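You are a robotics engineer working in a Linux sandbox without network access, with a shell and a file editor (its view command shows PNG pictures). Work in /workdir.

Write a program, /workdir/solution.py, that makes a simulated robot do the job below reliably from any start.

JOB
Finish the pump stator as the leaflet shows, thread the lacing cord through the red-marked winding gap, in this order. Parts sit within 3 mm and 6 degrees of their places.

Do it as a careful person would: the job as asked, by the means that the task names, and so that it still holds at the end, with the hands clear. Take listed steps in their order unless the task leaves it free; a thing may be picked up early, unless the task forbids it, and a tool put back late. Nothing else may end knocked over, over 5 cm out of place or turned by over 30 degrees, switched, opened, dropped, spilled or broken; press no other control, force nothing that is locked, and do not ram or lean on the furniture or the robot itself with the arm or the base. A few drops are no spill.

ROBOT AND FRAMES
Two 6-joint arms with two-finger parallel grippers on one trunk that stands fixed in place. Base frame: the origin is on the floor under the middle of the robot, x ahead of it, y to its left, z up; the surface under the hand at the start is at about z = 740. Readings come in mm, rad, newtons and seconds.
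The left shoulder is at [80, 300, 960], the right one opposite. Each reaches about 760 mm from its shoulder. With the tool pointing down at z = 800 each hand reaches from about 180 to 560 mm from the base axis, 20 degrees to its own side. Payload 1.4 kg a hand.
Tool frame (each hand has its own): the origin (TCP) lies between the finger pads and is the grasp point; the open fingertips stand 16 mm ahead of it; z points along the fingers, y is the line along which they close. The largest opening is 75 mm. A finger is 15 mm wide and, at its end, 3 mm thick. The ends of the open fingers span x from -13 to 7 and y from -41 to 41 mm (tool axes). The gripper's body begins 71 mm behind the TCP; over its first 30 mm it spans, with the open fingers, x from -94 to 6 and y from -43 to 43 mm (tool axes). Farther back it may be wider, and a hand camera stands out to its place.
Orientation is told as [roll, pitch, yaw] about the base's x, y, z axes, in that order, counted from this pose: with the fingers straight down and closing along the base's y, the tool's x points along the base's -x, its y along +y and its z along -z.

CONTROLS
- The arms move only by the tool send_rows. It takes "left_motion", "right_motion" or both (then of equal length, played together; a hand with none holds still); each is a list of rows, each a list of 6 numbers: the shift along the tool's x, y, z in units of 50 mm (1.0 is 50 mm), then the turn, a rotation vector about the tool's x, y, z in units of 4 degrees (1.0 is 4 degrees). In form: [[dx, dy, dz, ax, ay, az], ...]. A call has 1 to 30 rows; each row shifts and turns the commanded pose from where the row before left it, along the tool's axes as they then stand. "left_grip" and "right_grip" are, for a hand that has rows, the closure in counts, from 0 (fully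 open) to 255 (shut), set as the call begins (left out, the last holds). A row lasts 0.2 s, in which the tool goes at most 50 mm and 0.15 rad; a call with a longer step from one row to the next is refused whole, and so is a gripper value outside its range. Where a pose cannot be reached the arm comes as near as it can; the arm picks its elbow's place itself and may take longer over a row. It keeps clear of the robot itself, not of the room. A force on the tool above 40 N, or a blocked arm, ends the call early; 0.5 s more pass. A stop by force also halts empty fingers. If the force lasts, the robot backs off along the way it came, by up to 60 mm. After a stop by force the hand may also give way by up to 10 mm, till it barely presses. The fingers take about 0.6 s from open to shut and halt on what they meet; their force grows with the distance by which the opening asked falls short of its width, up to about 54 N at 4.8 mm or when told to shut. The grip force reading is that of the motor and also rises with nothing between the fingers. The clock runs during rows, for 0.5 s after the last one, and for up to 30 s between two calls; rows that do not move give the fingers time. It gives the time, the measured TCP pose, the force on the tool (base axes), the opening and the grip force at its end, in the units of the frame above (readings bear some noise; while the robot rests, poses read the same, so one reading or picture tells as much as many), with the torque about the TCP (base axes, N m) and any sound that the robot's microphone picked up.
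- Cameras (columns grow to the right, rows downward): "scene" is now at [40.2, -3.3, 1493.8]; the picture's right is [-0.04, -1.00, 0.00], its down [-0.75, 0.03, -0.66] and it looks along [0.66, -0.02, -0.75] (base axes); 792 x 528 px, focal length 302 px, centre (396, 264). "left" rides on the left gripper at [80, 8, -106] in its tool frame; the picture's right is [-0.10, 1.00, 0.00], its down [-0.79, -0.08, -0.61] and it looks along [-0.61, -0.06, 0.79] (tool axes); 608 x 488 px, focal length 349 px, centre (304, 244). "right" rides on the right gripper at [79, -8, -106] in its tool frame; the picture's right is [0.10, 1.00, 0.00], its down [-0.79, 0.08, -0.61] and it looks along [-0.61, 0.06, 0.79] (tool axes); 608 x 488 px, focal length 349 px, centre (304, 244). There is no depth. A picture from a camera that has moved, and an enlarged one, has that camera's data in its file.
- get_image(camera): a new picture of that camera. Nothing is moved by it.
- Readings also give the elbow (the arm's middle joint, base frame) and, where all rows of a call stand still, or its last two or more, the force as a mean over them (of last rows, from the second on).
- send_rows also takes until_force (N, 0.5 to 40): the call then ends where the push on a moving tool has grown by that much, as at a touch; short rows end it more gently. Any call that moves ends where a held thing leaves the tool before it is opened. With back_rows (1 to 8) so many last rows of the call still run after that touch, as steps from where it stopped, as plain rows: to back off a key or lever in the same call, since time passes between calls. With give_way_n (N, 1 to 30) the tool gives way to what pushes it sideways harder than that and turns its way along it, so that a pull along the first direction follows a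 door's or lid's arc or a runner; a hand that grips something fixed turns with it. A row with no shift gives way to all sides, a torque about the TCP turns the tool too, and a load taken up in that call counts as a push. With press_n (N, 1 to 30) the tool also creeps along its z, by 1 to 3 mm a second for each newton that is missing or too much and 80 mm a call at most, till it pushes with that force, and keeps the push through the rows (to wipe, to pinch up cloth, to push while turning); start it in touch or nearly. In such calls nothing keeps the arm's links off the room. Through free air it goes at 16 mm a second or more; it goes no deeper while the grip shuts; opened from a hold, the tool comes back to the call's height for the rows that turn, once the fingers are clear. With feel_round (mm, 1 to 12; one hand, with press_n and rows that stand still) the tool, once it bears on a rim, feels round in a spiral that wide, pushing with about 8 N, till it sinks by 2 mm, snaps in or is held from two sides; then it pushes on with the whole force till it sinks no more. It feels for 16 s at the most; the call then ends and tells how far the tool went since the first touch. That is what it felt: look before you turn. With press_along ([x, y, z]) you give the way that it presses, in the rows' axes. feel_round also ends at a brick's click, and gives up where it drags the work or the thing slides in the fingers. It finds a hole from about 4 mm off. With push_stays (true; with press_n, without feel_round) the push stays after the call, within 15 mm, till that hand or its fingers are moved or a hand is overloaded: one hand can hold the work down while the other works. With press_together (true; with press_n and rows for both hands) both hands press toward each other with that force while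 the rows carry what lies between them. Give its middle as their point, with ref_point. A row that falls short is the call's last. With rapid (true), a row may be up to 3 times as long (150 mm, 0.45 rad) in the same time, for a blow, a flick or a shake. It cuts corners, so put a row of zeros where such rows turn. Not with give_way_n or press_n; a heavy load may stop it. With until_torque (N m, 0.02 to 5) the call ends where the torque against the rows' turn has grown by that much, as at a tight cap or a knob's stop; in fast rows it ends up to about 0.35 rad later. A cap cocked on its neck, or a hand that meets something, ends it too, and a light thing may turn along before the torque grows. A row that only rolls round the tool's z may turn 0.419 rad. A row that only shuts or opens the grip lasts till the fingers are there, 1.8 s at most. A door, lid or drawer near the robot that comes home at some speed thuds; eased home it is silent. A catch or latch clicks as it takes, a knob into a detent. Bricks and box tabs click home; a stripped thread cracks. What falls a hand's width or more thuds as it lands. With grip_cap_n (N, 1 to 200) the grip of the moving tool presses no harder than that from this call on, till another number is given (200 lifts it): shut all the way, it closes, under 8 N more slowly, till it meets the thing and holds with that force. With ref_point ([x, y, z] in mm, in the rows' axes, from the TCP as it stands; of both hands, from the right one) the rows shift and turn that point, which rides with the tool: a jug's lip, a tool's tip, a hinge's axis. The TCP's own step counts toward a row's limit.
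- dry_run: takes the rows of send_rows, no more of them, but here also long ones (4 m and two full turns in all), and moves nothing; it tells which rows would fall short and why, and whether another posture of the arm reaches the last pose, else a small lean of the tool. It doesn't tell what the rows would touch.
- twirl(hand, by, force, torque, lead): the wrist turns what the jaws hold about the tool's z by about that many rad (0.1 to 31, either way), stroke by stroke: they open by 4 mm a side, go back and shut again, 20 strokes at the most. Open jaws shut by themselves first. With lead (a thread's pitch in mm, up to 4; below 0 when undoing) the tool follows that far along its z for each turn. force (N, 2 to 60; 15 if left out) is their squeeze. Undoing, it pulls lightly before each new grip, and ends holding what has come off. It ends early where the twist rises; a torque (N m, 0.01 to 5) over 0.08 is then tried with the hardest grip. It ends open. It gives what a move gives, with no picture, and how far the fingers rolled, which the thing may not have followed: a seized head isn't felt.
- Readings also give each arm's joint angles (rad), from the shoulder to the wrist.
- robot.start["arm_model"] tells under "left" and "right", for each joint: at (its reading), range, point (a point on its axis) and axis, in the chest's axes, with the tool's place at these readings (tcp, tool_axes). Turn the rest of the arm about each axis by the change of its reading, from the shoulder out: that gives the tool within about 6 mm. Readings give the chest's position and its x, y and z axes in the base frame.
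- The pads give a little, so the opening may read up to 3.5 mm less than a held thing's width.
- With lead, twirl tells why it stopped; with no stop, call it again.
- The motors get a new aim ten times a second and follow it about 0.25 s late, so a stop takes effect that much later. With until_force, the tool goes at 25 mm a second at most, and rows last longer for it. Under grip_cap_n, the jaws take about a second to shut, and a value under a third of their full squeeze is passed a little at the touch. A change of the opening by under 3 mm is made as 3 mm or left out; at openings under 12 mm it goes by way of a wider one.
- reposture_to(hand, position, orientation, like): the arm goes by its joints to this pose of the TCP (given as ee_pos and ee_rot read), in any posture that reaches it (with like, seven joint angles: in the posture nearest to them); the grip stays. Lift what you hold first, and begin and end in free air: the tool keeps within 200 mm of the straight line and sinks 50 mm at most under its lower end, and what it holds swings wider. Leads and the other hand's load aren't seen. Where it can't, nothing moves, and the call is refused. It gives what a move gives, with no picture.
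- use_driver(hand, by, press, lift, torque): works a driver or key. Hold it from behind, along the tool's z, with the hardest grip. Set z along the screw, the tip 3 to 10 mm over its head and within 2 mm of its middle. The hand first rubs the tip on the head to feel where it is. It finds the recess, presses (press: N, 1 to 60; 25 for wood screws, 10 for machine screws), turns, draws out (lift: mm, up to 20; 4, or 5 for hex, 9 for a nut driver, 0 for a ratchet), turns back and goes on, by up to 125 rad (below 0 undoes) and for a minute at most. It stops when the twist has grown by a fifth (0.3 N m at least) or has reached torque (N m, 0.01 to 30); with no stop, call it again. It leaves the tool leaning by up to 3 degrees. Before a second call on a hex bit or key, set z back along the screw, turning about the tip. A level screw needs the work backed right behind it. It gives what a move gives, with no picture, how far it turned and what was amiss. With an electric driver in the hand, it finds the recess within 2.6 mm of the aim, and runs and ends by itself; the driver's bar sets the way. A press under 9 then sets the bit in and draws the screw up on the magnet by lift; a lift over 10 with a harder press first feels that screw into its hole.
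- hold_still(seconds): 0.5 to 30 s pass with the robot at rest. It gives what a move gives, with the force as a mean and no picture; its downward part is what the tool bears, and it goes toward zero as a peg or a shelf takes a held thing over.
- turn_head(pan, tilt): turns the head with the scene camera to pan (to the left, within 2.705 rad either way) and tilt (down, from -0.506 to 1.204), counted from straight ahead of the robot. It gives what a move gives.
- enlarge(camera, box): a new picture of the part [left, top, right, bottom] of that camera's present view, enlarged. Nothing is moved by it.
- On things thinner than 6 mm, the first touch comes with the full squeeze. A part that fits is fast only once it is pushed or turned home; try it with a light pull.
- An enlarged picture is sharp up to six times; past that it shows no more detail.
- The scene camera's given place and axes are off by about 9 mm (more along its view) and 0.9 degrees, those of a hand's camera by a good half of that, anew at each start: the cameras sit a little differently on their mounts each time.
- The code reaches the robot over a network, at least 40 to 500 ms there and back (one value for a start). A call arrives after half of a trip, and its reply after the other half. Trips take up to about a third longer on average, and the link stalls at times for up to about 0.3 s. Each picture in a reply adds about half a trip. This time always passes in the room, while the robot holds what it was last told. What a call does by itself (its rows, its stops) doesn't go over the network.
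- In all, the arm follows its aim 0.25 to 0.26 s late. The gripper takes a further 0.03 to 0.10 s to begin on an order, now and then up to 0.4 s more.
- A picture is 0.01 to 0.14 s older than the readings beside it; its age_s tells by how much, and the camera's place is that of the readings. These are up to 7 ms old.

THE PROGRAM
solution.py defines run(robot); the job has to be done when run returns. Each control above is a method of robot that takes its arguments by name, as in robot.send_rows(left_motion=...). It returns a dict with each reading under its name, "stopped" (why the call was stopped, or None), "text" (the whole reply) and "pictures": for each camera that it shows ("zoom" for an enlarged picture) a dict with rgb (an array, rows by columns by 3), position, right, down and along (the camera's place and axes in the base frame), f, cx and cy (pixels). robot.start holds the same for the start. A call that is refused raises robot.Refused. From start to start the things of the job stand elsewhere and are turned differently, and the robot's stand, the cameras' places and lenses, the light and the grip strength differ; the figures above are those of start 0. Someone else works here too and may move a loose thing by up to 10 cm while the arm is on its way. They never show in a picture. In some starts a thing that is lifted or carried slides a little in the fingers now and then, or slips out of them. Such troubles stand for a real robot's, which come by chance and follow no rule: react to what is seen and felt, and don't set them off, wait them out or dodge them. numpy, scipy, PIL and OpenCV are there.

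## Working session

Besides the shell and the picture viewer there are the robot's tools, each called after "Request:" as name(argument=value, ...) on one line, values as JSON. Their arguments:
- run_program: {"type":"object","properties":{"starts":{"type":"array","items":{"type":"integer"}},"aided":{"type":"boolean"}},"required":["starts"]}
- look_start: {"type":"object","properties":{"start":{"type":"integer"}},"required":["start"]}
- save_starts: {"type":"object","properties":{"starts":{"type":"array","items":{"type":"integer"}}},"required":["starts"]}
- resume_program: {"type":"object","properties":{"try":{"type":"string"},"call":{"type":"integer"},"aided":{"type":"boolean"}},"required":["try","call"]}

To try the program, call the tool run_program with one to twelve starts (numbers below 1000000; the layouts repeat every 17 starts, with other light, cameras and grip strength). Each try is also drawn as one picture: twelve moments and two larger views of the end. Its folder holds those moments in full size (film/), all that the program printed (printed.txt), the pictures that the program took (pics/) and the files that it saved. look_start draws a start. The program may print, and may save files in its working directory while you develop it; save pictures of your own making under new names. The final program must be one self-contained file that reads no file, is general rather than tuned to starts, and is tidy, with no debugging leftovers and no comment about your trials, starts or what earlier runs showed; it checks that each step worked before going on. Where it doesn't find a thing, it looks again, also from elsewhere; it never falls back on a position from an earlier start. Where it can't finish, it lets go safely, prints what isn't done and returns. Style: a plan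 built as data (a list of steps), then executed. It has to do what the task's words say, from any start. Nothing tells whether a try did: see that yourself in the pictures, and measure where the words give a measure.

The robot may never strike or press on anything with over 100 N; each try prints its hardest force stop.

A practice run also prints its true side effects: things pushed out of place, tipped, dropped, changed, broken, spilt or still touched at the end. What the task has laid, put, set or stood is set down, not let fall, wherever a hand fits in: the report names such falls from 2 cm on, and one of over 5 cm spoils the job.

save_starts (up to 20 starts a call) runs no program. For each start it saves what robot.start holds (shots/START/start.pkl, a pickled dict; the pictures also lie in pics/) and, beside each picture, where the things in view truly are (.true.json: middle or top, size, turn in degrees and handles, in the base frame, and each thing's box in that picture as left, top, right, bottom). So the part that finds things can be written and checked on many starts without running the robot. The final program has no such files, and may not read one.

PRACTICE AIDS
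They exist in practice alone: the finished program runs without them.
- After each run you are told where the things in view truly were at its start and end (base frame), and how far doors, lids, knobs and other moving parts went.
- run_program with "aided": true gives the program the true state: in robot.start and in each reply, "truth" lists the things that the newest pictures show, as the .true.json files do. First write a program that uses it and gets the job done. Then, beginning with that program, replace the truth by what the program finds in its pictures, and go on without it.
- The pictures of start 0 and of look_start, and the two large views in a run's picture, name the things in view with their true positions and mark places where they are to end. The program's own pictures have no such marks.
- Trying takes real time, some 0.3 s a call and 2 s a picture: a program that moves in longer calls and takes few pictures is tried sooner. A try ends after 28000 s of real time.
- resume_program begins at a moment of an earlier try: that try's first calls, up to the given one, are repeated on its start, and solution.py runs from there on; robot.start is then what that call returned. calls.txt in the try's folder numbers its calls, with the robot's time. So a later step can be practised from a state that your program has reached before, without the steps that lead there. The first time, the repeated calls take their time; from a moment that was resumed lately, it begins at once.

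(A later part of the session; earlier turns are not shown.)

```bash
cd /workdir/dev; cat hands.py
```

```text
from grips import *

# ---------------------------------------------------------------- taking hold of parts


class Hands(Planner):
    DRIFT = np.diag(spread(0.8, 0.4) ** 2)
    SNUG = np.r_[1.2, 0.4, 1.2, np.radians([1, 2, 1])]
    SLID = np.r_[5, 0.4, 5, np.radians([1.5, 10, 1.5])]

    def settle(self, arm, goal, tolerance, tries=5):
        """Bring the tool to the goal by its readings, but no deeper than what it bears on."""
        moving = arm.glide(goal)
        for _ in range(tries):
            miss = twist_to(arm.tool, goal)[:3]
            log("  settle", miss, arm.force)
            miss[2] *= miss[2] > 0 or arm.force[2] < 3.5
            if not moving or np.linalg.norm(miss * (1, 1, 0.7)) < tolerance:
                break
            moving = arm.glide(shift(0.8 * miss) @ arm.aim)

    def lead(self, arm, carried, goal, way, step, force=3.5, steer=0.6):
        """Advance a pose that rides on the tool along this way to the goal; False if it bears on something first."""
        lag = max(arm.lag @ way, 0)
        for _ in range(30):
            here = arm.tool @ carried
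            miss = twist_to(here, goal)
            ahead = miss[:3] @ way
            log("  lead", ahead, miss[:3] - ahead * way, "lag", arm.lag, arm.force)
            if ahead < 1.2:
                return True
            if -arm.force @ way > force or arm.lag @ way > lag + 12:
                break
            advance = min(ahead, max(ahead / 2, 2.5), step) * way + steer * (miss[:3] - ahead * way)
            turning = steer * miss[3:] * (np.linalg.norm(miss[3:]) > np.radians(1))
            if not arm.glide(nudged(here, np.r_[advance, turning]) @ inv(here) @ arm.aim, pause=2):
                break
        return False

    def exposed(self, part):
        """Points along a part that are not sunk in a rack, the stator or a hand."""
        points = apply(part.T, part.spine(0, part.LENGTH))
        covered = self.solid_for(None, HERE, part)(points)
        return points if covered.all() else points[~covered]

    def look_at(self, arm, part, doubt, tries=1):
        """Find a part in a hand's own picture, as that arm's readings place it."""
        stray = np.sqrt(np.diag(doubt)[:3].max())
        view = self.screen(self.photo(arm, part.centre, part.LENGTH + 25 + 5 * stray), part)
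        fit = locate(part, [view], part.T, doubt, tries)
        log("look", arm.name, part.NAME, fit.share, fit.count, twist_to(part.T, fit.T),
            np.sqrt(np.diag(fit.covariance))[:3] if fit.count else None, view=view, items=[(part, fit.T)])
        if fit.share < 0.45 or fit.count < 15:
            return None
        part.T = fit.T
        return fit

    def lookout(self, arm, part, tool):
        """A posture near this hold from which the part is seen from another side."""
        near = arm.joints_for(tool @ shift(-Z * self.BACK_OFF))
        unwanted = np.array([unit(part.centre - (tool @ arm.mount)[:3, 3]), part.T[:3, 2]])

        def cost(sights, postures):
            return np.abs(postures - near) @ (2, 2, 1, 1, 1, 0.5) + 10 * np.maximum(np.abs(sights @ unwanted.T) - 0.8, 0).sum(1)

        others = [arm.partner.joints] if arm.partner.held else []
        return self.vantage(arm, self.exposed(part), part, cost, (0 if others else 15, 70), (170, 240), others)

    def close_in(self, arm, part, hold, doubt, opening):
        """Steer a hand to just short of its hold on a part, by its own pictures."""
        before = part.centre
        for tries in (8, 24):
            self.travel(arm, self.lookout(arm, part, part.T @ hold.T), opening)
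            fit = self.look_at(arm, part, np.diag(doubt ** 2), tries)
            if fit:
                break
        else:
            raise Lost(part)
        if part.racked and not arm.partner.held:
            self.move_racks(before, part.centre - before, part)
        self.travel(arm, arm.joints_for(part.T @ hold.T @ shift(-Z * self.BACK_OFF)))
        self.settle(arm, part.T @ hold.T @ shift(-Z * 14), 2.5)
        self.look_at(arm, part, fit.covariance + 2 * self.DRIFT, 3)

    def grasp(self, arm, part, hold, doubt):
        opening = hold.width + self.GAPE
        self.close_in(arm, part, hold, doubt, opening)
        self.settle(arm, part.T @ hold.T, 1.2)
        astray = twist_to(HERE, inv(part.T @ hold.T) @ arm.tool)
        arm.rest(5, opening=0)
        log("closed", arm.opening, astray, arm.force)
        if not -3.5 < arm.opening - hold.width < 2 or arm.opening < min(hold.width - 2, 0.7):
            self.back_off(arm, opening)
            raise Trouble(f"the fingers missed the {part.NAME}")
        arm.keep(part, Hold(hold.T @ nudged(HERE, astray * (1, 0, 1, 0, 1, 0)), hold.width))

    def back_off(self, arm, opening):
        arm.held = None
        arm.rest(4, opening=opening)
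        arm.glide(arm.aim @ shift(-Z * (self.BACK_OFF + 10)))

    def move_racks(self, place, way, without):
        """Where one part of a rack proves to stand elsewhere, so does the rest of that rack."""
        way = way * (1, 1, 0)
        self.racks = [(middle + way * (np.linalg.norm(middle - place) < 200), half) for middle, half in self.racks]
        for part in self.standing([without]):
            if not part.seated and np.linalg.norm(part.centre - place) < 200:
                part.T = shift(way) @ part.T

    def slack(self, arm, doubt):
        """The covariance of the held part's pose for this doubt in the tool's frame."""
        lever = leverage(arm.tool, (arm.tool @ arm.in_hand)[:3, 3])
        return lever @ np.diag(doubt ** 2) @ lever.T

    def fit_held(self, arm, view):
        """Find the held part in its own hand's picture. Gives the covariance of its pose in the fingers, or None."""
        part, prior = arm.held, arm.tool @ inv(arm.hold.T)
        self.screen(view, part)
        fit = refine(part, [view], arm.tool @ arm.in_hand, self.slack(arm, self.SNUG), (8, 5, 3, 2), prior)
        if fit.share < 0.7:
            other = locate(part, [view], prior, self.slack(arm, self.SLID), 8, 2)
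            log("  wide", other.share, other.count, twist_to(HERE, inv(prior) @ other.T))
            if other.share > max(fit.share + 0.25, 0.6) and other.count > 15:
                log("SLID")
                fit, arm.hold = other, Hold(inv(other.T) @ arm.tool, arm.hold.width)
        log("held", part.NAME, fit.share, fit.count, twist_to(HERE, inv(prior) @ fit.T), view=view, items=[(part, fit.T)])
        if fit.share < 0.3:
            return None
        arm.in_hand, part.T = inv(arm.tool) @ fit.T, fit.T
        return fit.covariance

    def inspect(self, arm):
        """See how the held part sits in the fingers; of a thin one, only the picture tells that it is there."""
        part = arm.held
        part.T = arm.tool @ arm.in_hand
        view = self.photo(arm, part.centre, part.LENGTH + 40)
        if self.fit_held(arm, view) is None and arm.opening < 0.7 and len(seen_edges(part, part.T, view)) > 30:
            raise Lost(part)

    def pick(self, chain):
        (arm, hold), part = chain.links[0], chain.part
        part.T = chain.start
        self.grasp(arm, part, hold, np.r_[7, 7, 2.5, np.radians([2, 2, 2])] if part.racked else spread(3.5, 2))
        part.seated = False
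        arm.glide(shift(Z * 40) @ arm.aim, 6)
        self.inspect(arm)

    def hand_over(self, chain):
        (giver, given), (taker, taken) = chain.links[:2]
        part = giver.held
        self.travel(giver, giver.joints_for(self.meeting(giver, given, taken)))
        self.inspect(giver)
        if giver.hold is given:
            checkpoint(self, "meeting")
            self.grasp(taker, part, taken, spread(4, 2))
            self.back_off(giver, given.width + self.GAPE)
            self.inspect(taker)

    def sight_rests(self, view):
        """Set a hand camera's picture right by the bodkin's rests, if it shows them."""
        origin = shift(self.racks[-2][0])
        rests = Rests([(middle - origin[:3, 3], half) for middle, half in self.racks[-3:]])
        view.screens = [lambda points: np.any([(np.abs(points - middle) < half - 0.3).all(1) for middle, half in self.racks], 0)]
        fit = locate(rests, [view], origin, np.r_[4, 4, 3, np.radians([0.5, 0.5, 1])], 8)
        log("rests", fit.share, fit.count, twist_to(origin, fit.T), view=view, items=[(rests, fit.T)])
        if fit.share > 0.45 and fit.count > 40:
            view.T = origin @ inv(fit.T) @ view.T

    def hovering(self, part, T):
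        """The gap between a part at this pose and what it would rest on."""
        return self.gap(np.insert(apply(T, part.spots), 3, 0, 1), [part])

    def refit_lying(self, part, view, T, camera, doubt):
        """Fit a lying part, which another camera saw at T, trying all resting poses that look the same from there."""
        centre, axis = apply(T, part.middle), T[:3, 2]
        sight = unit(centre - camera[:3, 3])
        hinge = unit(np.cross(sight, axis))
        poses = [shift(centre + sight * depth) @ headed(turn(hinge, angle)[:3, :3] @ axis) @ inv(headed(axis)) @ shift(-centre) @ T
                 for depth in np.arange(-15, 16, 3.0) for angle in range(-32, 33, 4)]
        covariance = np.diag(doubt ** 2)
        covariance[:3, :3] += np.outer(sight, sight) * 6 ** 2
        covariance[3:, 3:] += np.outer(hinge, hinge) * np.radians(10) ** 2
        lever = leverage(shift(centre), T[:3, 3])
        resting = [each for each in poses if abs(self.hovering(part, each)) < 1.9]
        return best_fit(part, [view], resting, 2.5 * doubt[0], T, lever @ covariance @ lever.T)

    def weigh(self, part, view, guesses, camera, doubt):
        """The best of these rated poses, which that camera gave, after a fit to another picture."""
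        fits = [(merit, self.refit_lying(part, view, T, camera, doubt)) for merit, T in guesses]
        rated = [(merit + fit.merit + part.favour(view, fit.T), fit.T) for merit, fit in fits if fit.share > 0.35 and fit.count > 20]
        rated = sorted(rated, key=lambda guess: -guess[0])[:4]
        log("study", [(round(m, 2), round(f.merit, 2), round(f.share, 2), apply(f.T, part.middle).round(1), f.T[2, :3].round(2)) for m, f in fits],
            view=view, items=[(part, rated[0][1])] if rated else [])
        if not rated:
            raise Lost(part)
        return rated

    def study(self, part, camera):
        """Find out from two sides how a lying part lies; that camera has told roughly where."""
        arm = min(self.arms, key=lambda arm: np.linalg.norm(arm.linkage.root[:3, 3] - part.centre))
        guesses, doubt = [(0, part.T @ S) for S in part.LOOKALIKES], spread(3, 3)
        for elevations in ((65, 85), (25, 40)):
            def cost(sights, postures):
                return np.abs(postures - arm.joints).max(1) + 5 * np.abs(sights @ part.T[:3, 2])

            self.travel(arm, self.vantage(arm, self.exposed(part), part, cost, elevations, (170, 240)))
            view = self.photo(arm, part.centre, part.LENGTH + 70)
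            self.sight_rests(view)
            guesses = self.weigh(part, self.screen(view, part), guesses, camera, doubt)
            part.T, camera, doubt = guesses[0][1], view.T, spread(1.2, 1.2)
        for _ in range(3):
            part.T = shift(-Z * np.clip(self.hovering(part, part.T), -1.2, 1.2)) @ part.T
        return part.T

    def find(self, part):
        """Search the bench for a lying part."""
        part.lost = True
        for T, camera in itertools.islice(self.sightings(part), 8):
            with contextlib.suppress(Lost, Unreachable):
                part.T = self.study(type(part)(T), camera)
                part.lost = part.racked = part.seated = False
                log_truth(part.NAME)
                return
        raise Lost(part)

    def touching(self, arm, tool, way, part, T):
        """Where the shut fingers, coming along this way toward a tool pose, first touch a part that stands at T."""
        balls, tool = arm.gripper.balls(0), shift(-way * 20) @ tool
        for _ in range(12):
            gap = min((part.distance(apply(inv(T) @ tool, balls[:, :3])) - balls[:, 3]).min(),
                      arm.gripper.distance(apply(inv(tool) @ T, part.spots), 0).min())
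            if gap < 0.2:
                break
            tool = shift(way * gap) @ tool
        return tool

    def fingering(self, part, points, way, tilts, stroke):
        """An arm and the two ends of a stroke of its shut fingers along this way, their leading corner near one of the points."""
        tools = []
        for heading, tilt, roll in itertools.product(range(0, 360, 15), tilts, range(-90, 91, 30)):
            axes = tool_axes(heading, tilt) @ turn(Z, roll)
            corners = apply(axes, Gripper.SHUT_TIP)
            leading = corners @ (way - Z / 2)
            tools += [shift(point - corners[leading > leading.max() - 2].mean(0)) @ axes for point in points]
        tools, options = np.array(tools), []
        for arm in self.arms:
            spares = np.min([arm.spare(shift(by) @ tools) for by in (Z * 35 - way * 5, way * 10)], 0)
            for k in self.chance.permutation(np.flatnonzero(spares > 6))[:200]:
                if self.room_at(arm, tools[k], 0, part) > 0.5:
                    first, last = stroke(arm, tools[k])
                    gap = min(self.room_at(arm, T, 0, part) for T in (shift(Z * 35) @ first, first, last))
                    spare = min(spares[k], arm.spare(last))
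                    if gap > 0.5 and spare > 4:
                        cost = scarce(gap, 5, 16) + scarce(spare, 45, 60) + apart(first, tools[k])[0] / 2 + 3 * first[2, 2]
                        options.append((cost, len(options), arm, first, last))
        if not options:
            raise Trouble(f"no finger reaches the {part.NAME}")
        log("fingering", len(options), min(options)[0], min(options)[2].name, min(options)[3][:3, 1:].T, twist_to(*min(options)[3:]))
        return min(options)[2:]

    def sweep_out(self, part):
        """Sweep a lying part that is hemmed in sideways into the open, with the shut fingertips."""
        level = unit(np.cross(Z, part.T[:3, 2]))
        way = max((level, -level), key=lambda way: sum(
            self.hovering(part, shift(way * distance + Z * (2 + distance / 4)) @ part.T) for distance in range(2, 29, 2)))
        points = apply(part.T, part.spine(part.LENGTH * 0.35, part.LENGTH * 0.5)[::2]) - way * 6
        arm, first, last = self.fingering(part, np.vstack([points + Z * 3, points + Z * 6]), way, (0, 8, 16),
                                          lambda arm, tool: (tool, shift(way * 30) @ tool))
        hold = inv(part.T) @ first
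        self.close_in(arm, part, Hold(hold, 0), spread(3.5, 2), 0)
        self.settle(arm, shift(Z * 3) @ part.T @ hold, 1.5)
        self.lead(arm, HERE, shift(-Z * 12) @ part.T @ hold, -Z, 3)
        log("swept from", view=self.photo(arm, part.centre, 100))
        arm.glide(last @ inv(first) @ arm.aim, 3)
        log("swept to", view=self.photo(arm, part.centre, 100))
        arm.glide(shift(Z * 45) @ arm.aim, 6)
        part.T, part.lost = shift(way * 22) @ part.T, True
```

```bash
cd /workdir/dev; cat work.py lace.py job.py
```

```text
from hands import *

# ---------------------------------------------------------------- putting parts in


class Fitter(Hands):
    def post(self, arm, tools, points, part):
        """Send the other hand's camera to where it sees these points from the side while the arm's tool takes these poses."""
        watcher = arm.partner
        own = unit(points.mean(0) - (tools[0] @ arm.mount)[:3, 3])

        def cost(sights, postures):
            return np.abs(postures - watcher.joints).max(1) + 10 * np.maximum(np.abs(sights @ own) - 0.5, 0)

        others = [arm.joints_for(tool) for tool in tools]
        with contextlib.suppress(Unreachable):
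            self.travel(watcher, self.vantage(watcher, points, part, cost, (15, 60), (220, 320), others, True))
            if not watcher.trimmed:
                self.sight_stator(self.photo(watcher, Z * 25, 200), 12)

    def watch(self, arm, point, span, part):
        """A picture of a part from an arm's camera that the stator has set right, or None."""
        local = apply(inv(arm.camera), point)
        if not (arm.trimmed and local[2] < 400 and (np.abs(local[:2]) < local[2] * arm.lens[1] / arm.lens[0] / 2).all()):
            return None
        view = self.photo(arm, point, span)
        self.sight_stator(view)
        return self.screen(view, part)

    def measure(self, arm, seat, span=125):
        """Set the held part's pose right by pictures of it with the stator; True if both hands' cameras agree on it."""
        part = arm.held
        part.T = arm.tool @ arm.in_hand
        point = (part.centre + seat.over(seat.T, seat.STROKE)[:3, 3]) / 2
        view = self.photo(arm, point, span)
        placed = self.sight_stator(view, 4 if arm.trimmed else 16)
        held = self.fit_held(arm, view)
        held = 4 * (self.slack(arm, self.SNUG) if held is None else held)
        lever = leverage(HERE, part.T[:3, 3])
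        placed = self.DRIFT * (2 if arm.trimmed else 12) if placed is None else 4 * lever @ placed @ lever.T + self.DRIFT / 4
        view = self.watch(arm.partner, point, span, part)
        if not view:
            return False
        fit, slack = locate(part, [view], part.T, placed + held, 3), self.slack(arm, self.SLID)
        if fit.share < 0.85:
            other = locate(part, [view], part.T, placed + slack, 12)
            log("  wide", fit.share, fit.merit, "->", other.share, other.merit, twist_to(part.T, other.T))
            if other.merit > fit.merit + 0.12:
                fit, held = other, slack
        miss = twist_to(part.T, fit.T)
        log("watched", fit.share, fit.count, miss, view=view, items=[(part, fit.T)])
        if fit.share < 0.5 or fit.count < 12:
            return False
        arm.trim(nudged(part.T, placed @ np.linalg.solve(placed + held, miss)) @ inv(part.T))
        arm.in_hand, part.T = inv(arm.tool) @ fit.T, fit.T
        if (np.array(apart(inv(arm.hold.T), arm.in_hand)) > (3, 5)).any():
            log("SLID by watcher")
            arm.hold = Hold(inv(arm.in_hand), arm.hold.width)
        return True

    def enter(self, arm, seat, chain, strict):
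        """Line the held part up with the seat's mouth and lead it in; True if the pictures show it inside."""
        def lead(lift, step):
            self.lead(arm, arm.in_hand, seat.over(chain.way, lift), -seat.out, step, seat.FORCE)

        self.measure(arm, seat)
        lead(seat.STROKE + 4, 3)
        for _ in range(6):
            self.measure(arm, seat)
            miss = seat.offset(arm.held.T)[1]
            log("AT", seat.offset(arm.held.T)[0] - seat.STROKE, miss)
            if np.linalg.norm(miss) < seat.PLAY:
                break
            arm.glide(shift(-0.8 * miss) @ arm.aim)
        checkpoint(self, "mouth")
        lead(max(seat.STROKE - seat.ENTRY, chain.lift), 3)
        agreed = self.measure(arm, seat)
        lift, miss = seat.offset(arm.held.T)
        log("ENTRY", agreed, lift - seat.STROKE, miss)
        return lift < seat.STROKE - 1.8 and np.linalg.norm(miss) < seat.ASTRAY and (agreed or not strict)

    def insert(self, chain, seat):
        """Put the held part into its seat and let go; False if it has slid so that it needs another hold."""
        arm, hold = chain.links[0]
        part = arm.held
        tools = [seat.over(chain.way, lift) @ hold.T for lift in (seat.STROKE, chain.lift, seat.STROKE + self.APPROACH)]
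        self.travel(arm, arm.joints_for(tools[-1]))
        points = np.vstack([apply(seat.over(chain.way, seat.STROKE + 4), part.spine(0, part.LENGTH * 0.6)),
                            apply(seat.T, part.spine(*part.SHOWN))])
        self.post(arm, tools, points, part)
        checkpoint(self, "approach")
        self.measure(arm, seat, 200)
        for attempt in range(6):
            if arm.hold is not hold:
                return False
            self.lead(arm, arm.in_hand, seat.over(chain.way, seat.STROKE + self.HOVER), -seat.out, 14, 8)
            if self.enter(arm, seat, chain, attempt < 2):
                break
            arm.glide(seat.over(arm.aim, seat.ENTRY + 20), 5)
            self.inspect(arm)
        else:
            raise Trouble(f"the {part.NAME} would not go in")
        self.lead(arm, arm.in_hand, seat.over(chain.way, chain.lift), -seat.out, 7, seat.FORCE + 2.5, 0.2)
        checkpoint(self, "release")
        self.measure(arm, seat)
        log("RELEASE", seat.offset(part.T))
        arm.let_go(5)
        part.seated, seat.part, seat.arm = True, part, arm
        arm.glide(seat.over(arm.aim, seat.RETREAT), 6)
        return True

    def examine(self, seat):
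        """Find how the part has come to rest in its seat, from both hands."""
        part = seat.part
        point = apply(seat.T, Z * np.mean(part.SHOWN))
        views = [view for view in (self.watch(arm, point, 130, part) for arm in self.arms) if view]
        likely = sorted(seat.rests, key=lambda T: -refine(part, views, T, seat.LOOSE, (8, 4)).merit)[:8]
        fits = [refine(part, views, T, seat.LOOSE, (8, 5, 3, 2)) for T in likely]
        fit = max(fits, key=lambda fit: fit.merit)
        for view in views:
            log("examine", view.arm.name, [round(fit.merit, 2) for fit in fits], view=view, items=[(part, fit.T)])
        log("SEATED", fit.share, fit.count, twist_to(HERE, inv(seat.T) @ fit.T))
        log_truth(part.NAME)
        part.T = fit.T
        return fit

    def nudge(self, seat, way, points, goal):
        """Push a seated part along this way, near one of these points, with the shut fingertips till it would stand at the goal."""
        part = seat.part
        arm, first, last = self.fingering(part, points, way, range(0, 80, 8), lambda arm, tool: (
            shift(-way * 5) @ self.touching(arm, tool, way, part, part.T), self.touching(arm, tool, way, part, goal)))
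        above = shift(Z * 35) @ first
        self.travel(arm, arm.joints_for(above), 0)
        self.post(arm, [first, last, above], self.exposed(part), part)
        for height in (35, 12, 0):
            self.settle(arm, shift(Z * height) @ first, 2.5 if height else 1.5)
            self.sight_stator(self.photo(arm, part.centre, 160), 12)
        self.lead(arm, HERE, last, way, 3, 8)
        log("nudged", twist_to(last, arm.tool), view=self.photo(arm.partner, part.centre, 100))
        arm.glide(shift(-way * 6) @ arm.aim, 3)
        arm.glide(shift(Z * 40) @ arm.aim, 6)

    def plan_for(self, seat):
        """The chain for the part in the hand, or for the handiest one; a hemmed-in part is first swept into the open."""
        holder = next((arm for arm in self.arms if arm.held), None)
        parts = [part for part in self.parts if isinstance(part, seat.kind) and not part.seated]
        for sweeps in range(3):
            if all(part.lost for part in parts):
                self.find(parts[0])
            chain = self.chain(seat, [part for part in parts if not part.lost], holder)
            if holder or parts[0].racked or sweeps == 2 or chain and len(chain.links) < 3:
                break
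            self.sweep_out(parts[0])
        if not chain:
            raise Trouble("no grip takes it there")
        return chain

    def place(self, seat):
        for _ in range(12):
            chain = self.plan_for(seat)
            if not chain.links[0][0].held:
                self.pick(chain)
            elif len(chain.links) > 1:
                self.hand_over(chain)
            elif self.insert(chain, seat):
                return
        raise Trouble("it keeps sliding in the fingers")
from work import *

# ---------------------------------------------------------------- threading the cord


def bodkin_pose(tail, yaw, pitch):
    """The bodkin with its tail here, turned from the gap's line by yaw and its point raised by pitch."""
    return shift(tail) @ turn(Z, Stator.GAP + yaw) @ turn(Y, 90 + pitch) @ shift(-Z * Bodkin.LENGTH)


class Lacer(Fitter):
    PULL = 22.0
    PUSHER = shift(Gripper.BACK[1][-1], 0, Gripper.TIP) @ inv(tool_axes(0, 54))
    WIDE, NARROW = 18.0, 8.0

    def push_on(self, seat):
        """Close the fingers loosely round the cord, and push the bodkin in by its tail as far as the stack's rim lets them."""
        arm, part = seat.arm, seat.part
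        start = shift(part.tail * (1, 1, 0) + 3 * seat.out + Z * 2) @ turn(Z, Stator.GAP + 180) @ inv(self.PUSHER)
        if apart(arm.tool, start)[0] > 25:
            self.travel(arm, arm.joints_for(shift(Z * 20 + seat.out * 12) @ start), 16)
            self.sight_stator(self.photo(arm, part.tail, 150), 12)
        self.settle(arm, start, 1.5)
        log("pinch", view=self.photo(arm.partner, part.tail, 120))
        arm.rest(4, opening=2.6)
        log("cord", arm.opening)
        goal = station(Stator.GAP, Stator.OUTSIDE - 3.5, 3) @ turn(Z, 180)
        self.lead(arm, self.PUSHER, goal, -seat.out, 4, seat.FORCE, 0.4)
        log("pushed", view=self.photo(arm.partner, part.centre, 120))
        arm.rest(4, opening=12)
        arm.glide(seat.over(arm.aim, 8), 5, 0)
        arm.glide(shift(Z * 35 + seat.out * 12) @ arm.aim, 8, 0)

    def bore_poses(self, seat):
        """The tool's poses in the bore, as near the gap as its fingers get when they are wide and when they are narrow."""
        arm = seat.arm
        for tilt in range(22, 48, 2):
            tools = [station(Stator.GAP, radius, -3) @ tool_axes(180, tilt) @ shift(-Gripper.FRONT, 0, -Gripper.TIP)
                     for radius in range(29, 8, -1)]
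            poses = [next((tool for tool in tools if self.room_at(arm, tool, opening, seat.part) > gap), None)
                     for opening, gap in ((self.WIDE, 1.2), (self.NARROW, -1.0))]
            if poses[0] is not None and arm.spare(poses[0]) > 8:
                log("bore", tilt, [apply(T, (7, 0, 16)) @ seat.out for T in poses], arm.spare(poses[0]))
                return poses
        raise Trouble("the bodkin's point can't be reached")

    def look_over(self, seat, tool):
        """From over the ring, find how far the bodkin still stands out of the gap."""
        arm = seat.arm
        self.travel(arm, arm.joints_for(shift(Z * 55 + seat.out * 40) @ tool), self.WIDE)
        self.sight_stator(self.photo(arm, Z * 15 + seat.out * 25, 170), 12)
        if self.examine(seat).share < 0.45:
            raise Lost(seat.part)
        return seat.offset(seat.part.T)[0]

    def take_point(self, seat, wide, narrow):
        """Grip the bodkin behind its taper, where it stands out into the bore."""
        arm, part = seat.arm, seat.part
        arm.glide(shift(Z * 52 + seat.out * 22) @ wide, pause=0)
        self.settle(arm, shift(Z * 3) @ wide @ shift(-Z * 18), 2.5)
        self.sight_stator(self.photo(arm, Z * 15 + seat.out * 25, 150), 4)
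        self.lead(arm, HERE, wide, wide[:3, 2], 4, seat.FORCE)
        arm.rest(3, opening=self.NARROW)
        arm.glide(narrow @ inv(arm.tool) @ arm.aim, 2)
        log("astride", twist_to(narrow, arm.tool), arm.force, view=self.photo(arm, part.centre, 100))
        arm.rest(4, opening=0)
        log("closed", arm.opening, twist_to(narrow, arm.tool), arm.force, view=self.photo(arm, part.centre, 100))
        if arm.opening < 1.2:
            arm.rest(3, opening=self.NARROW)
            arm.glide(shift(Z * 52 + seat.out * 22) @ wide, 8)
            return False
        part.T = shift(-Z * 5) @ seat.over(seat.T, seat.offset(part.T)[0])
        arm.keep(part, Hold(inv(part.T) @ arm.tool, arm.opening + 1.5))
        return True

    def change_ends(self, seat):
        """Bring the bodkin, let go in the gap, into the fingers by its point."""
        wide, narrow = self.bore_poses(seat)
        edge = apply(narrow, (Gripper.FRONT, 0, Gripper.TIP - 5)) @ seat.out
        for attempt in range(6):
            self.push_on(seat)
            bite = edge - (Stator.OUTSIDE - Bodkin.LENGTH + self.look_over(seat, wide))
            log("bite", bite)
            checkpoint(self, "pushed")
            if bite > 11 - 2 * attempt:
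                if self.take_point(seat, wide, narrow):
                    return
                self.look_over(seat, wide)
        raise Trouble("the fingers keep missing the bodkin's point")

    def pull(self, arm, goal):
        if not arm.glide(goal @ inv(arm.in_hand), 4.5, until_force=self.PULL):
            raise Trouble(f"the cord would not run: {arm.stopped}")
        arm.held.T = arm.tool @ arm.in_hand
        log("pulled", arm.held.tail, arm.force, arm.opening, view=self.photo(None, (arm.held.tail + (-50, -50, 0)) / 2, 260))
        log_truth("bodkin")

    def resting_way(self, arm):
        """The held bodkin's way down to a free spot, on the side away from the separators and past the gap if it can be."""
        out, options = station(Stator.GAP)[:3, 0], []
        for angle, radius, yaw in itertools.product(range(150, 240, 10), range(110, 170, 10), range(-45, 76, 15)):
            tail = station(angle, radius, BENCH + 2)[:3, 3]
            way = np.array([bodkin_pose(tail + Z * height, yaw, pitch) for height, pitch in ((215, 20), (120, 14), (60, 8), (18, 4))])
            if arm.spare(way @ inv(arm.in_hand)).min() > 15:
                options.append((max(tail @ out, 45) + radius + abs(yaw) / 5, len(options), way))
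        for _, _, way in sorted(options):
            if all(self.clearance(arm, joints) > 12 for joints in arm.joints_for(way @ inv(arm.in_hand))):
                return way
        raise Trouble("there is no place to lay the bodkin")

    def draw_through(self, seat):
        """Draw the bodkin into the bore, raising its point so that the arm reaches, then up with the cord, and lay it down."""
        arm, part = seat.arm, seat.part
        ways = [np.array([bodkin_pose(seat.out * radius + Z * height, 0, pitch) for radius, height in ((34, 5), (38, 50), (70, 200))])
                for pitch in (20, 10, 30, 0)]
        for goal in max(ways, key=lambda way: min(arm.spare(way @ inv(arm.in_hand)).min(), 30)):
            self.pull(arm, goal)
        checkpoint(self, "drawn")
        for goal in self.resting_way(arm):
            self.pull(arm, goal)
        self.lead(arm, arm.in_hand, shift(-Z * 26) @ goal, -Z, 3)
        part.T = shift(-Z * 18) @ goal
        self.back_off(arm, 20)
from lace import *

# ---------------------------------------------------------------- the job


class Job(Lacer):
    KIT = {BlueSleeve: 1, YellowSleeve: 1, RedSleeve: 1, Separator: 3, Wedge: 6}
    TRIES = 6

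    def find_cameras(self):
        """Raise the arms out of the head's view, and find each hand's camera on its mount."""
        for arm in self.arms:
            found = self.find_mount(arm)
            arm.follow(arm.swing(arm.told, self.parked(arm)))
            for roll in (0, 0.5, -0.5, 1, -1):
                if not found:
                    arm.follow(arm.swing(arm.told, self.parked(arm) + (0, 0, 0, 0, 0, roll)) + [self.parked(arm) + (0, 0, 0, 0, 0, roll)] * 2)
                    found = self.find_mount(arm)
            if not found:
                raise Trouble(f"the {arm.name} camera can't make out its fingers")

    def face_stator(self):
        if not self.find_stator():
            for pan, tilt in itertools.product((0, 0.35, -0.35), (0.85, 0.65)):
                self.robot.turn_head(pan=pan, tilt=tilt)
                if self.find_stator():
                    return
            raise Trouble("the stator is not to be seen")

    def find_parts(self):
        self.survey(self.KIT)
        self.parts.append(Bodkin(shift(self.racks[-3][0] + Z * 14) @ turn(Z, 90) @ Bodkin.lying()))

    def fit(self, seat):
        """Put a part into its seat and see that it sits right."""
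        for _ in range(6):
            if not seat.part:
                self.place(seat)
                checkpoint(self, "placed")
            self.examine(seat)
            push = seat.remedy(seat.part)
            if not push:
                return
            self.nudge(seat, *push)
        raise Trouble("it won't sit right")

    def find_bodkin(self):
        self.find(next(part for part in self.parts if isinstance(part, Bodkin)))

    def clear_hands(self):
        for arm in self.arms:
            self.park(arm)

    def recover(self, trouble):
        """Get the hands free after a step has gone wrong."""
        if isinstance(trouble, Lost):
            trouble.part.lost, trouble.part.seated = True, False
            for arm in self.arms:
                if arm.held is trouble.part:
                    arm.held = None
        for arm in self.arms:
            self.withdraw(arm)

    def attempt(self, step):
        """Carry out a step, anew after each trouble; gives the last trouble if it could not be done."""
        trouble = None
        for _ in range(self.TRIES):
            try:
                if trouble:
                    self.recover(trouble)
                return step.action(self, *step.arguments)
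            except Trouble as error:
                trouble = error
                log("TROUBLE", trouble, traceback.format_exc(), view=self.photo(None, np.array([-60, -60, -50.0]), 450) if hasattr(self, "head") else None)
                checkpoint(self, "trouble")
        return trouble


Step = collections.namedtuple("Step", "name action arguments", defaults=((),))


def plan(job):
    gap = Gap()
    seats = [*map(Slot, Stator.OPEN_SLOTS[::-1]), *map(Pocket, Stator.POCKETS), *map(Lead, (RedSleeve, YellowSleeve, BlueSleeve))]
    return [Step("finding the hands' cameras", Job.find_cameras),
            Step("finding the stator", Job.face_stator),
            *(Step(f"measuring the {arm.name} arm", Job.calibrate, (arm,)) for arm in job.arms),
            Step("finding the parts", Job.find_parts),
            *(Step(seat.name, Job.fit, (seat,)) for seat in seats),
            Step("finding the bodkin", Job.find_bodkin),
            Step(gap.name, Job.fit, (gap,)),
            Step("taking the bodkin by its point", Job.change_ends, (gap,)),
            Step("drawing the cord through", Job.draw_through, (gap,)),
            Step("clearing the hands", Job.clear_hands)]


def run(robot):
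    job = Job(robot)
    steps = plan(job)
    for index, step in enumerate(steps):
        trouble = job.attempt(step)
        if trouble:
            print(f"Stopped because {trouble}. Not done: {'; '.join(step.name for step in steps[index:])}.")
            return
    print("The stator is finished and the cord is threaded.")
```

```bash
cd /workdir/dev; cat drive.py devlog.py off.py ed.py build.py; cat lg sm py ov2.py; cat drive.json
```

```text
"""development driver: runs job.plan with logging, checkpoints, step choice and resuming (see drive.json)"""
import devlog,traceback,os,json,builtins,resource
builtins.traceback=traceback
from job import *
def run(robot):
    start=os.getcwd().split('start')[-1].split('_')[0]
    conf=json.load(open('/workdir/dev/drive.json')); conf={**conf.get('all',{}),**conf.get(start,{})}
    robot=devlog.Spy(robot); devlog.STATE['limit']=conf.get('limit',7000)
    try:
        if 'resume' in conf:
            job=devlog.restore(robot,*conf['resume'],Job)
        else:
            job=Job(robot); job.steps=plan(job); job.index=0
        if 'before' in conf: exec(conf['before'])
        while job.index<len(job.steps):
            step=job.steps[job.index]
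            if job.index not in conf.get('skip',[]) and job.index<conf.get('stop',99):
                log('=====',job.index,step.name,'cpu',round(__import__('time').process_time()),'MB',resource.getrusage(resource.RUSAGE_SELF).ru_maxrss//1024)
                checkpoint(job,f'step {job.index}')
                trouble=job.attempt(step)
                if trouble:
                    log('GAVE UP',step.name,trouble); print('gave up',step.name,trouble)
                    if any(a.held for a in job.arms) or job.index<5: return
            job.index+=1
        log('end',view=job.photo(None,np.array([-40,0,-20.]),260)); log_truth('ALL')
    except Exception:
        log(traceback.format_exc()); print('exception')
"""development logging: log() prints to log.txt and keeps overlays"""
import builtins,time,os,pickle,cv2,numpy as np
import vision
np.set_printoptions(precision=2,suppress=True,linewidth=200)
T0=time.time(); N=[0]; STATE={'calls':0}
def fmt(a):
    if isinstance(a,(float,np.floating)): return f'{a:.2f}'
    if isinstance(a,np.ndarray) and a.shape==(6,) and STATE.get('deg',True): return str(np.r_[a[:3],np.degrees(a[3:])])
    return str(a).replace('np.float64','').replace('np.float32','').replace('array','')
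def overlay(view,items):
    im=view.rgb.copy()
    for shape,T in items:
        e=vision.seen_edges(shape,T,view)
        if len(e)==0: continue
        e=vision.moved(T,e); px,n,_=vision.image_edges(view,e); off,st=vision.seek_edges(view,e,2.5)
        for p,o,s in zip(px,off,st):
            cv2.circle(im,(int(round(p[0])),int(round(p[1]))),1,(0,255,0) if s>0.2 and abs(o)<1.2 else (255,0,255),-1)
    return im[::-1,::-1] if view.size[0]<700 else im
def log(*a,view=None,items=()):
    tag=''
    if view is not None and not STATE.get('offline'):
        os.makedirs('ov',exist_ok=True); N[0]+=1; tag=f'[ov{N[0]}]'
        cv2.imwrite(f'ov/{N[0]:03d}.jpg',overlay(view,items)[:,:,::-1])
        pickle.dump(dict(png=cv2.imencode('.png',view.rgb)[1],f=view.f,centre=view.centre,T=view.T,items=[(type(s).__name__,T) for s,T in items]),open(f'ov/{N[0]:03d}.pkl','wb'))
    line=f"{time.time()-T0:5.0f} c{STATE.get('calls',0)} t{STATE.get('time',0):.0f} "+' '.join(fmt(x) for x in a)+' '+tag
    if STATE.get('offline'): print(line)
    else:
        with open('log.txt','a') as f: f.write(line+'\n')
builtins.log=log
class Spy:
    """counts calls, keeps the truth"""
    def __init__(s,robot):
        s.r=robot; s.start=robot.start; s.Refused=robot.Refused; s.truth=robot.start.get('truth')
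        log('wall clock',time.time())
    def __getattr__(s,name):
        def call(**k):
            if time.time()-T0>STATE.get('limit',1e9) or os.path.exists('STOP') or os.path.exists('/workdir/dev/STOP'): raise RuntimeError('time limit')
            r=getattr(s.r,name)(**k); STATE['calls']=STATE.get('calls',0)+1
            if 'time' in r: STATE['time']=r['time']
            if r.get('truth'): s.truth=STATE['truth']=r['truth']
            if r.get('stopped'): log('STOPPED',r['stopped'])
            snd=[l for l in r.get('text','').split('\n') if 'sound' in l or 'heard' in l or 'short' in l]
            if snd: log('TEXT',snd)
            return r
        return call
import copy
def checkpoint(b,tag=''):
    """save the program's state beside the number of calls made"""
    if STATE.get('offline'): return
    holders=[b]+b.arms; robot=b.robot
    for h in holders: h.robot=None
    try:
        os.makedirs('cp',exist_ok=True); pickle.dump(b,open(f"cp/{STATE['calls']}.pkl",'wb'))
    finally:
        for h in holders: h.robot=robot
    log('CHECKPOINT',STATE['calls'],tag)
builtins.checkpoint=checkpoint
def restore(robot,run,call,cls=None):
    b=pickle.load(open(f'/workdir/runs/{run}/cp/{call}.pkl','rb')); STATE['calls']=call
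    if cls: b.__class__=cls
    for h in [b]+b.arms: h.robot=robot
    for a in b.arms:
        if not hasattr(a,'untrimmed'): a.untrimmed=None
    for p in b.parts: p.__dict__={**type(p)(p.T).__dict__,**p.__dict__}
    return b
def load(run,k):
    d=pickle.load(open(f'/workdir/runs/{run}/ov/{k:03d}.pkl','rb'))
    rgb=cv2.imdecode(d['png'],1); T=d['T']
    v=vision.View(dict(rgb=rgb,f=d['f'],cx=d['centre'][0]+.5,cy=d['centre'][1]+.5,right=T[:3,0],down=T[:3,1],along=T[:3,2],position=T[:3,3]))
    v.items=d['items']; return v

LAY=[(600,50),(550,50),(550,0),(600,0),(550,100),(500,150),(550,-50),(600,-50)]
SOF={0:0,1:1,4:1,5:1,9:1,13:1,15:1,2:2,3:3,8:3,14:3,6:4,12:4,7:5,16:5,10:6,11:7}
def log_truth(name):
    if STATE.get('offline'): return
    S=np.r_[LAY[SOF[int(os.getcwd().split('start')[-1].split('_')[0])%17]],840]-5
    out=[]
    for t in STATE.get('truth',[]) if isinstance(STATE.get('truth',[]),list) else STATE['truth']['things']:
        kind=t['name'].split()[-1]
        if kind in('wedge','separator','sleeve','bodkin') and (name=='ALL' or kind==name.split()[-1]):
            c=np.array(t['centre'])-S; r=np.hypot(*c[:2])
            if r<100: out.append(f"{t['name'][:1]}{kind[:2]} a{np.degrees(np.arctan2(c[1],c[0])):.1f} r{r:.1f} z{c[2]:.0f} t{t['tilt']} y{t['yaw']:.0f}")
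            elif kind=='bodkin' or t['tilt']>8: out.append(f"{t['name']} {c} t{t['tilt']} y{t['yaw']:.0f}")
    log('TRUTH',' | '.join(out))
builtins.log_truth=log_truth
import devlog,pickle,time
devlog.STATE['offline']=True
from grips import *
class R: pass
def bench(S,cls=Planner,done=False):
    r=R(); r.start=pickle.load(open('/workdir/shots/0/start.pkl','rb'))
    b=cls(r); b.calibration.move_base(shift(-S[0]+5,-S[1]+5,-835))
    for k in range(6): b.parts.append(Wedge(shift(-49,140+36*k,-87),True))
    for k in range(3): b.parts.append(Separator(shift(-69,-245-48*k,-83),True))
    for k,c in enumerate((BlueSleeve,RedSleeve,YellowSleeve)): b.parts.append(c(shift(-70,-390-37*k,-75),True))
    b.racks=[(np.r_[p.T[:2,3],BENCH+p.RACK/2],np.array([25,28,p.RACK/2])) for p in b.parts]
    b.racks+=[(np.array([-69,-245,BENCH])+m,np.array(h)) for m,h in Separator.RACK_END]
    for a in b.arms: a.read=b.parked(a).copy(); a.told=a.read.copy()
    if done:
        for p,s in zip(b.parts,[Slot(a) for a in Stator.OPEN_SLOTS]+[Pocket(a) for a in Stator.POCKETS]+[Lead(k) for k in (BlueSleeve,RedSleeve,YellowSleeve)]): p.T,p.seated=s.T,True
    return b
LAY=[(600,50),(550,50),(550,0),(600,0),(550,100),(500,150),(550,-50),(600,-50)]
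SOF={0:0,1:1,4:1,5:1,9:1,13:1,15:1,2:2,3:3,8:3,14:3,6:4,12:4,7:5,16:5,10:6,11:7}
def show(b,seat,parts):
    t=time.time()
    try:
        c=b.chain(seat,parts); links,part=c.links,c.part
        cost=b.delivery_cost(*links[-1],seat,c.way,None)[0]; H=holds_for(seat.kind)
        gaps=[round(b.finger_gap(a,h,a2,h2)) for (a,h),(a2,h2) in zip(links,links[1:])]
        tool=seat.over(c.way,c.lift)@links[-1][1].T; arm=links[-1][0]; pk=c.start@links[0][1].T
        print(f'{seat.name:34} y={part.T[1,3]:.0f}',[(a.name[0],H.index(h)) for a,h in links],gaps,f'cost {cost:.0f} lift {c.lift:.0f} lean {apart(c.way,seat.T)[1]:.0f} tilt {np.degrees(np.arccos(-tool[2,2])):.0f} gap {b.room_at(arm,tool,links[-1][1].width+3,part):.1f} spare {arm.spare(tool):.0f} | pick gap {b.room_at(links[0][0],pk,links[0][1].width+13,part):.1f} spare {links[0][0].spare(pk):.0f} hc {links[0][1].cost:.1f} {time.time()-t:.1f}s')
        return c
    except Trouble as e:
        print(seat.name,e,f'{time.time()-t:.1f}s')
def sub(f,old,new,n=1):
    s=open(f).read(); assert s.count(old)>=1,(f,old); open(f,'w').write(s.replace(old,new,n))
def cut(f,a,b,new):
    s=open(f).read(); i=s.index(a); j=s.index(b,i) if b else len(s); open(f,'w').write(s[:i]+new+s[j:])
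"""concatenate the modules into one file without the development calls: build.py OUT"""
import ast,re,sys,builtins,symtable
MODULES='geom vision shapes body arm bench eyes grips hands work lace job'.split()
DEV={'log','log_truth','checkpoint'}
def strip(src):
    tree=ast.parse(src); drop=set()
    def dev(n):
        if isinstance(n,ast.Expr) and isinstance(n.value,ast.Call) and getattr(n.value.func,'id','') in DEV: return True
        if isinstance(n,(ast.For,ast.If)) and not n.orelse and all(dev(b) for b in n.body): return True
        return isinstance(n,ast.ImportFrom) and n.module in MODULES
    for n in ast.walk(tree):
        if isinstance(n,ast.stmt) and dev(n): drop|=set(range(n.lineno,n.end_lineno+1))
    return '\n'.join(l for k,l in enumerate(src.split('\n'),1) if k not in drop).strip('\n')
head=open('/workdir/dev/header.txt').read()
text=head+'\n\n\n'.join(strip(open(f'/workdir/dev/{m}.py').read()) for m in MODULES)+'\n'
top=symtable.symtable(text,'solution','exec'); known={s.get_name() for s in top.get_symbols() if s.is_assigned() or s.is_imported() or s.is_namespace()}|set(dir(builtins))
def walk(t):
    for s in t.get_symbols():
        if s.is_global() and s.is_referenced() and s.get_name() not in known: print('UNKNOWN',s.get_name(),'in',t.get_name())
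        if t.get_type()=='function' and s.is_local() and s.is_assigned() and not s.is_referenced() and s.get_name()!='_' and not any(s.get_name() in c.get_identifiers() for c in allkids(t)): print('unused',s.get_name(),'in',t.get_name())
    for c in t.get_children(): walk(c)
def allkids(t): return [k for c in t.get_children() for k in [c]+allkids(c)]
walk(top)
tree=ast.parse(text)
attrs={n.attr for n in ast.walk(tree) if isinstance(n,ast.Attribute)}|{n.id for n in ast.walk(tree) if isinstance(n,ast.Name) and isinstance(n.ctx,ast.Load)}
defs={n.name for n in ast.walk(tree) if isinstance(n,(ast.FunctionDef,ast.ClassDef))}|{n.id for n in ast.walk(tree) if isinstance(n,ast.Name) and isinstance(n.ctx,ast.Store)}|{n.attr for n in ast.walk(tree) if isinstance(n,ast.Attribute) and isinstance(n.ctx,ast.Store)}
print('never used:',sorted(d for d in defs-attrs if d not in('run','_','__init__')))
print('self.? :',sorted({n.attr for n in ast.walk(tree) if isinstance(n,ast.Attribute) and getattr(n.value,'id','') in('self','arm','seat','part','Job','Stator','Gripper','giver','taker')}-defs))
print('long lines:',[k for k,l in enumerate(text.split('\n'),1) if len(l)>140], 'lines',text.count('\n'))
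open(sys.argv[1],'w').write(text)
#!/bin/bash
# lg RUN FROM_PATTERN [N] [WIDTH]: the log without the small moves
sed -n "/$2/,\$p" /workdir/runs/$1/log.txt | grep -v "  lead \|  settle \|^  \(File\|  \)\|^Traceback\|^ *$" | head -${3:-60} | cut -c1-${4:-170}
#!/bin/bash
# sm RUN: one line per run: step@time, first chain, troubles
grep -h "=====\|chain\|TROUBLE\|GAVE\|SLID\|nudged\|ENTRY" /workdir/runs/$1/log.txt | python3 -c "
import sys,re,itertools
out=[];first=False
for l in sys.stdin:
    w=l.split()
    if '=====' in l:
        if int(w[4])>4: out.append('| '+w[4]+' '+w[1]+' '+w[2])
        first=True
    elif 'chain' in l:
        if first: out.append(''.join(a[0]+b for a,b in re.findall(r\"'(\w+)', (\d+)\",l))); first=False
    elif 'TROUBLE' in l: out.append('!'+'_'.join(x[:6] for x in l.split('Traceback')[0].split()[4:] if x!='the')[:30]); first=True
    elif 'SLID' in l: out.append('SW' if 'watcher' in l else 'S')
    elif 'nudged' in l: out.append('N')
    elif 'ENTRY' in l: out.append('e' if 'True' in l else 'e?')
print('$1',' '.join(k+(f'*{n}' if n>1 else '') for k,g in itertools.groupby(out) for n in [len(list(g))])[:${2:-900}])
"
#!/bin/bash
OMP_NUM_THREADS=1 PYTHONPATH=/workdir/dev:$PYTHONPATH exec python3 "$@"
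import sys,cv2,devlog
from sheet import sheet
# ov2.py cols scale run:idx[r] ... (r = raw picture)
ims=[];names=[]
for a in sys.argv[3:]:
    run,idx=a.split(':')
    for i in idx.split(','):
        if i.endswith('r'):
            im=devlog.load(run,int(i[:-1])).rgb; im=im[::-1,::-1] if im.shape[1]<700 else im
        else: im=cv2.imread(f'/workdir/runs/{run}/ov/{int(i):03d}.jpg')[:,:,::-1]
        ims.append(im if im.shape[1]<700 else cv2.resize(im,(608,405))); names.append(run[-2:]+':'+i)
sheet(ims,'/tmp/s.png',int(sys.argv[1]),names,float(sys.argv[2]))
{"all":{"limit":7200}}
```

```bash
cd /workdir/runs; ls 024_start42; ls | tail -12; for s in 34 35 36 41 42 45 46 50; do /workdir/dev/sm 024_start$s 700; done; cat /workdir/dev/header.txt
```

```text
calls.txt
cp
film
film.png
log.txt
ov
pics
printed.txt
solution.py
023_start20
023_start23
023_start27
023_start33
024_start34
024_start35
024_start36
024_start41
024_start42
024_start45
024_start46
024_start50
024_start34 | 5 c40 t91 l5r35l29r7 !finger_missed_slot_wedge  !no_clear_way_for_right_arm  !no_clear_way_for_right_arm  !no_clear_way_for_right_arm  !no_clear_way_for_right_arm  !no_clear_way_for_right_arm 
024_start35 | 5 c31 t95 r9 SW*2 S SW*5 e SW*2 e SW*3 S SW S SW*2 e SW*2 e? SW*3 S SW*4 e SW*4 e? SW*2 e !it_keeps_slidin_in_finger r64 SW e SW e !slot_wedge_is_not_where_it_sho  !no_clear_way_for_right_arm  !no_clear_way_for_right_arm  !right_camera_has_no_place_to_l  !no_clear_way_for_right_arm 
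024_start36 | 5 c30 t83 r5 e*3 SW | 6 c111 t205 r7 e? SW e S SW*3 e S SW*2 e S SW*2 e S SW*2 e S SW !it_keeps_slidin_in_finger r64 SW S SW*2 e S SW*2 S SW*2 e S SW*4 e S SW*2 e S SW*2 S SW*2 e S SW*2 e S SW !it_keeps_slidin_in_finger r64 SW S SW*2 e S SW*2 e S SW*2 e S SW*2 e S SW*2 S SW*2 e SW e S SW*2 e !it_keeps_slidin_in_finger r64 SW*2 e S SW*2 e SW*2 S SW*2 e S SW*2 S SW*2 e S SW*2 e S SW S SW*2 e S SW !it_keeps_slidin_in_finger r64 SW e S SW*2 e S SW*2 e S SW*2 e S SW*2 e S SW*2 e S SW !it_keeps_slidin_in_finger r64 SW e S SW*2 e SW*2 e S SW S SW*2 e S SW*2 e S SW*2 e S SW*2 e S !it_keeps_slidin_in_finger
024_start41 | 5 c31 t83 l5 e?*3 | 6 c100 t186 l5 e?*3 | 7 c168 t279 l5 e | 8 c210 t341 l5 e SW | 9 c253 t402 l5 SW e | 10 c302 t480 l5 e | 11 c346 t544 l55 !phase_separa_is_not_where_it_s  !phase_separa_is_not_where_it_s  !phase_separa_is_not_where_it_s  !right_arm_was_stoppe_stoppe_in  !no_grip_takes_it_there  !phase_separa_is_not_where_it_s  | 12 c535 t951 !phase_separa_is_not_where_it_s  !phase_separa_is_not_where_it_s  !phase_separa_is_not_where_it_s  !phase_separa_is_not_where_it_s  !phase_separa_is_not_where_it_s  !phase_separa_is_not_where_it_s  | 13 c950 t1782 !phase_separa_is_not_where_it_s  !phase_separa_is_not_where_it_s  !phase_separa_is_not_where_it_s  !phase_separa_is_not_where_it_s  !no_f
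024_start42 | 5 c33 t99 r7 SW e*2 | 6 c122 t244 r9 e SW | 7 c176 t335 l8 e?*3 | 8 c248 t451 l6 SW e SW e SW | 9 c323 t575 l6 SW e?*3 | 10 c439 t748 l7 e | 11 c497 t843 r29l70 e N | 12 c580 t1006 r56l83r31 e N | 13 c672 t1209 r29 S e | 14 c715 t1290 r5 e | 15 c766 t1377 r15 e | 16 c824 t1474 r14 e | 17 c883 t1569 | 18 c890 t1598 r18 e | 19 c949 t1702 | 20 c989 t1771 | 21 c1019 t1837
024_start45 | 5 c32 t104 r5 SW e S SW e | 6 c118 t269 r5 SW*2 e S SW S SW e S SW S SW*2 e S SW e | 7 c267 t516 r8 e SW | 8 c328 t626 l7 e?*3 | 9 c416 t776 l7 e | 10 c460 t857 l7 e | 11 c506 t942 r30l69 SW S e N | 12 c596 t1139 r30 e | 13 c643 t1226 r28 e | 14 c687 t1306 r5 e | 15 c740 t1404 r15 S e | 16 c796 t1506 r3 e*2 | 17 c863 t1626 | 18 c870 t1655 r18 e | 19 c918 t1748 | 20 c950 t1810 | 21 c968 t1862
024_start46 | 5 c31 t82 l4r36l61r5 !no_clear_way_for_right_arm  !right_camera_has_no_place_to_l  !no_clear_way_for_right_arm  !right_camera_has_no_place_to_l  !right_camera_has_no_place_to_l  !no_clear_way_for_right_arm 
024_start50 | 5 c34 t98 l5 e?*3 | 6 c105 t208 l6 e?*3 | 7 c175 t310 l5 e?*3 | 8 c257 t425 l5 SW e | 9 c301 t491 l5 e | 10 c343 t557 l5 e | 11 c384 t622 l55 !phase_separa_is_not_where_it_s  !phase_separa_is_not_where_it_s  e | 12 c458 t742 !phase_separa_is_not_where_it_s  !phase_separa_is_not_where_it_s  !phase_separa_is_not_where_it_s  !phase_separa_is_not_where_it_s  !phase_separa_is_not_where_it_s  !phase_separa_is_not_where_it_s  | 13 c785 t1281 !phase_separa_is_not_where_it_s  !phase_separa_is_not_where_it_s  !phase_separa_is_not_where_it_s  !phase_separa_is_not_where_it_s  !phase_separa_is_not_where_it_s  !phase_separa_is_not_where_it_s  | 14 c1104 t1827 l4 e?*3 | 15 c1186 t1948 l6 S e | 16 c1237 t
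"""Finish the pump stator as the leaflet shows, then thread the lacing cord through the red-marked winding gap.

Six wedges go into the open slots, three separators into the groove and three sleeves onto the leads of their colours;
then the bodkin takes the cord through the gap. Things are found by fitting their outlines to pictures, and the
stator serves as the reference by which the arms' errors are measured. Lengths are in mm. The plan is at the end.
"""
```

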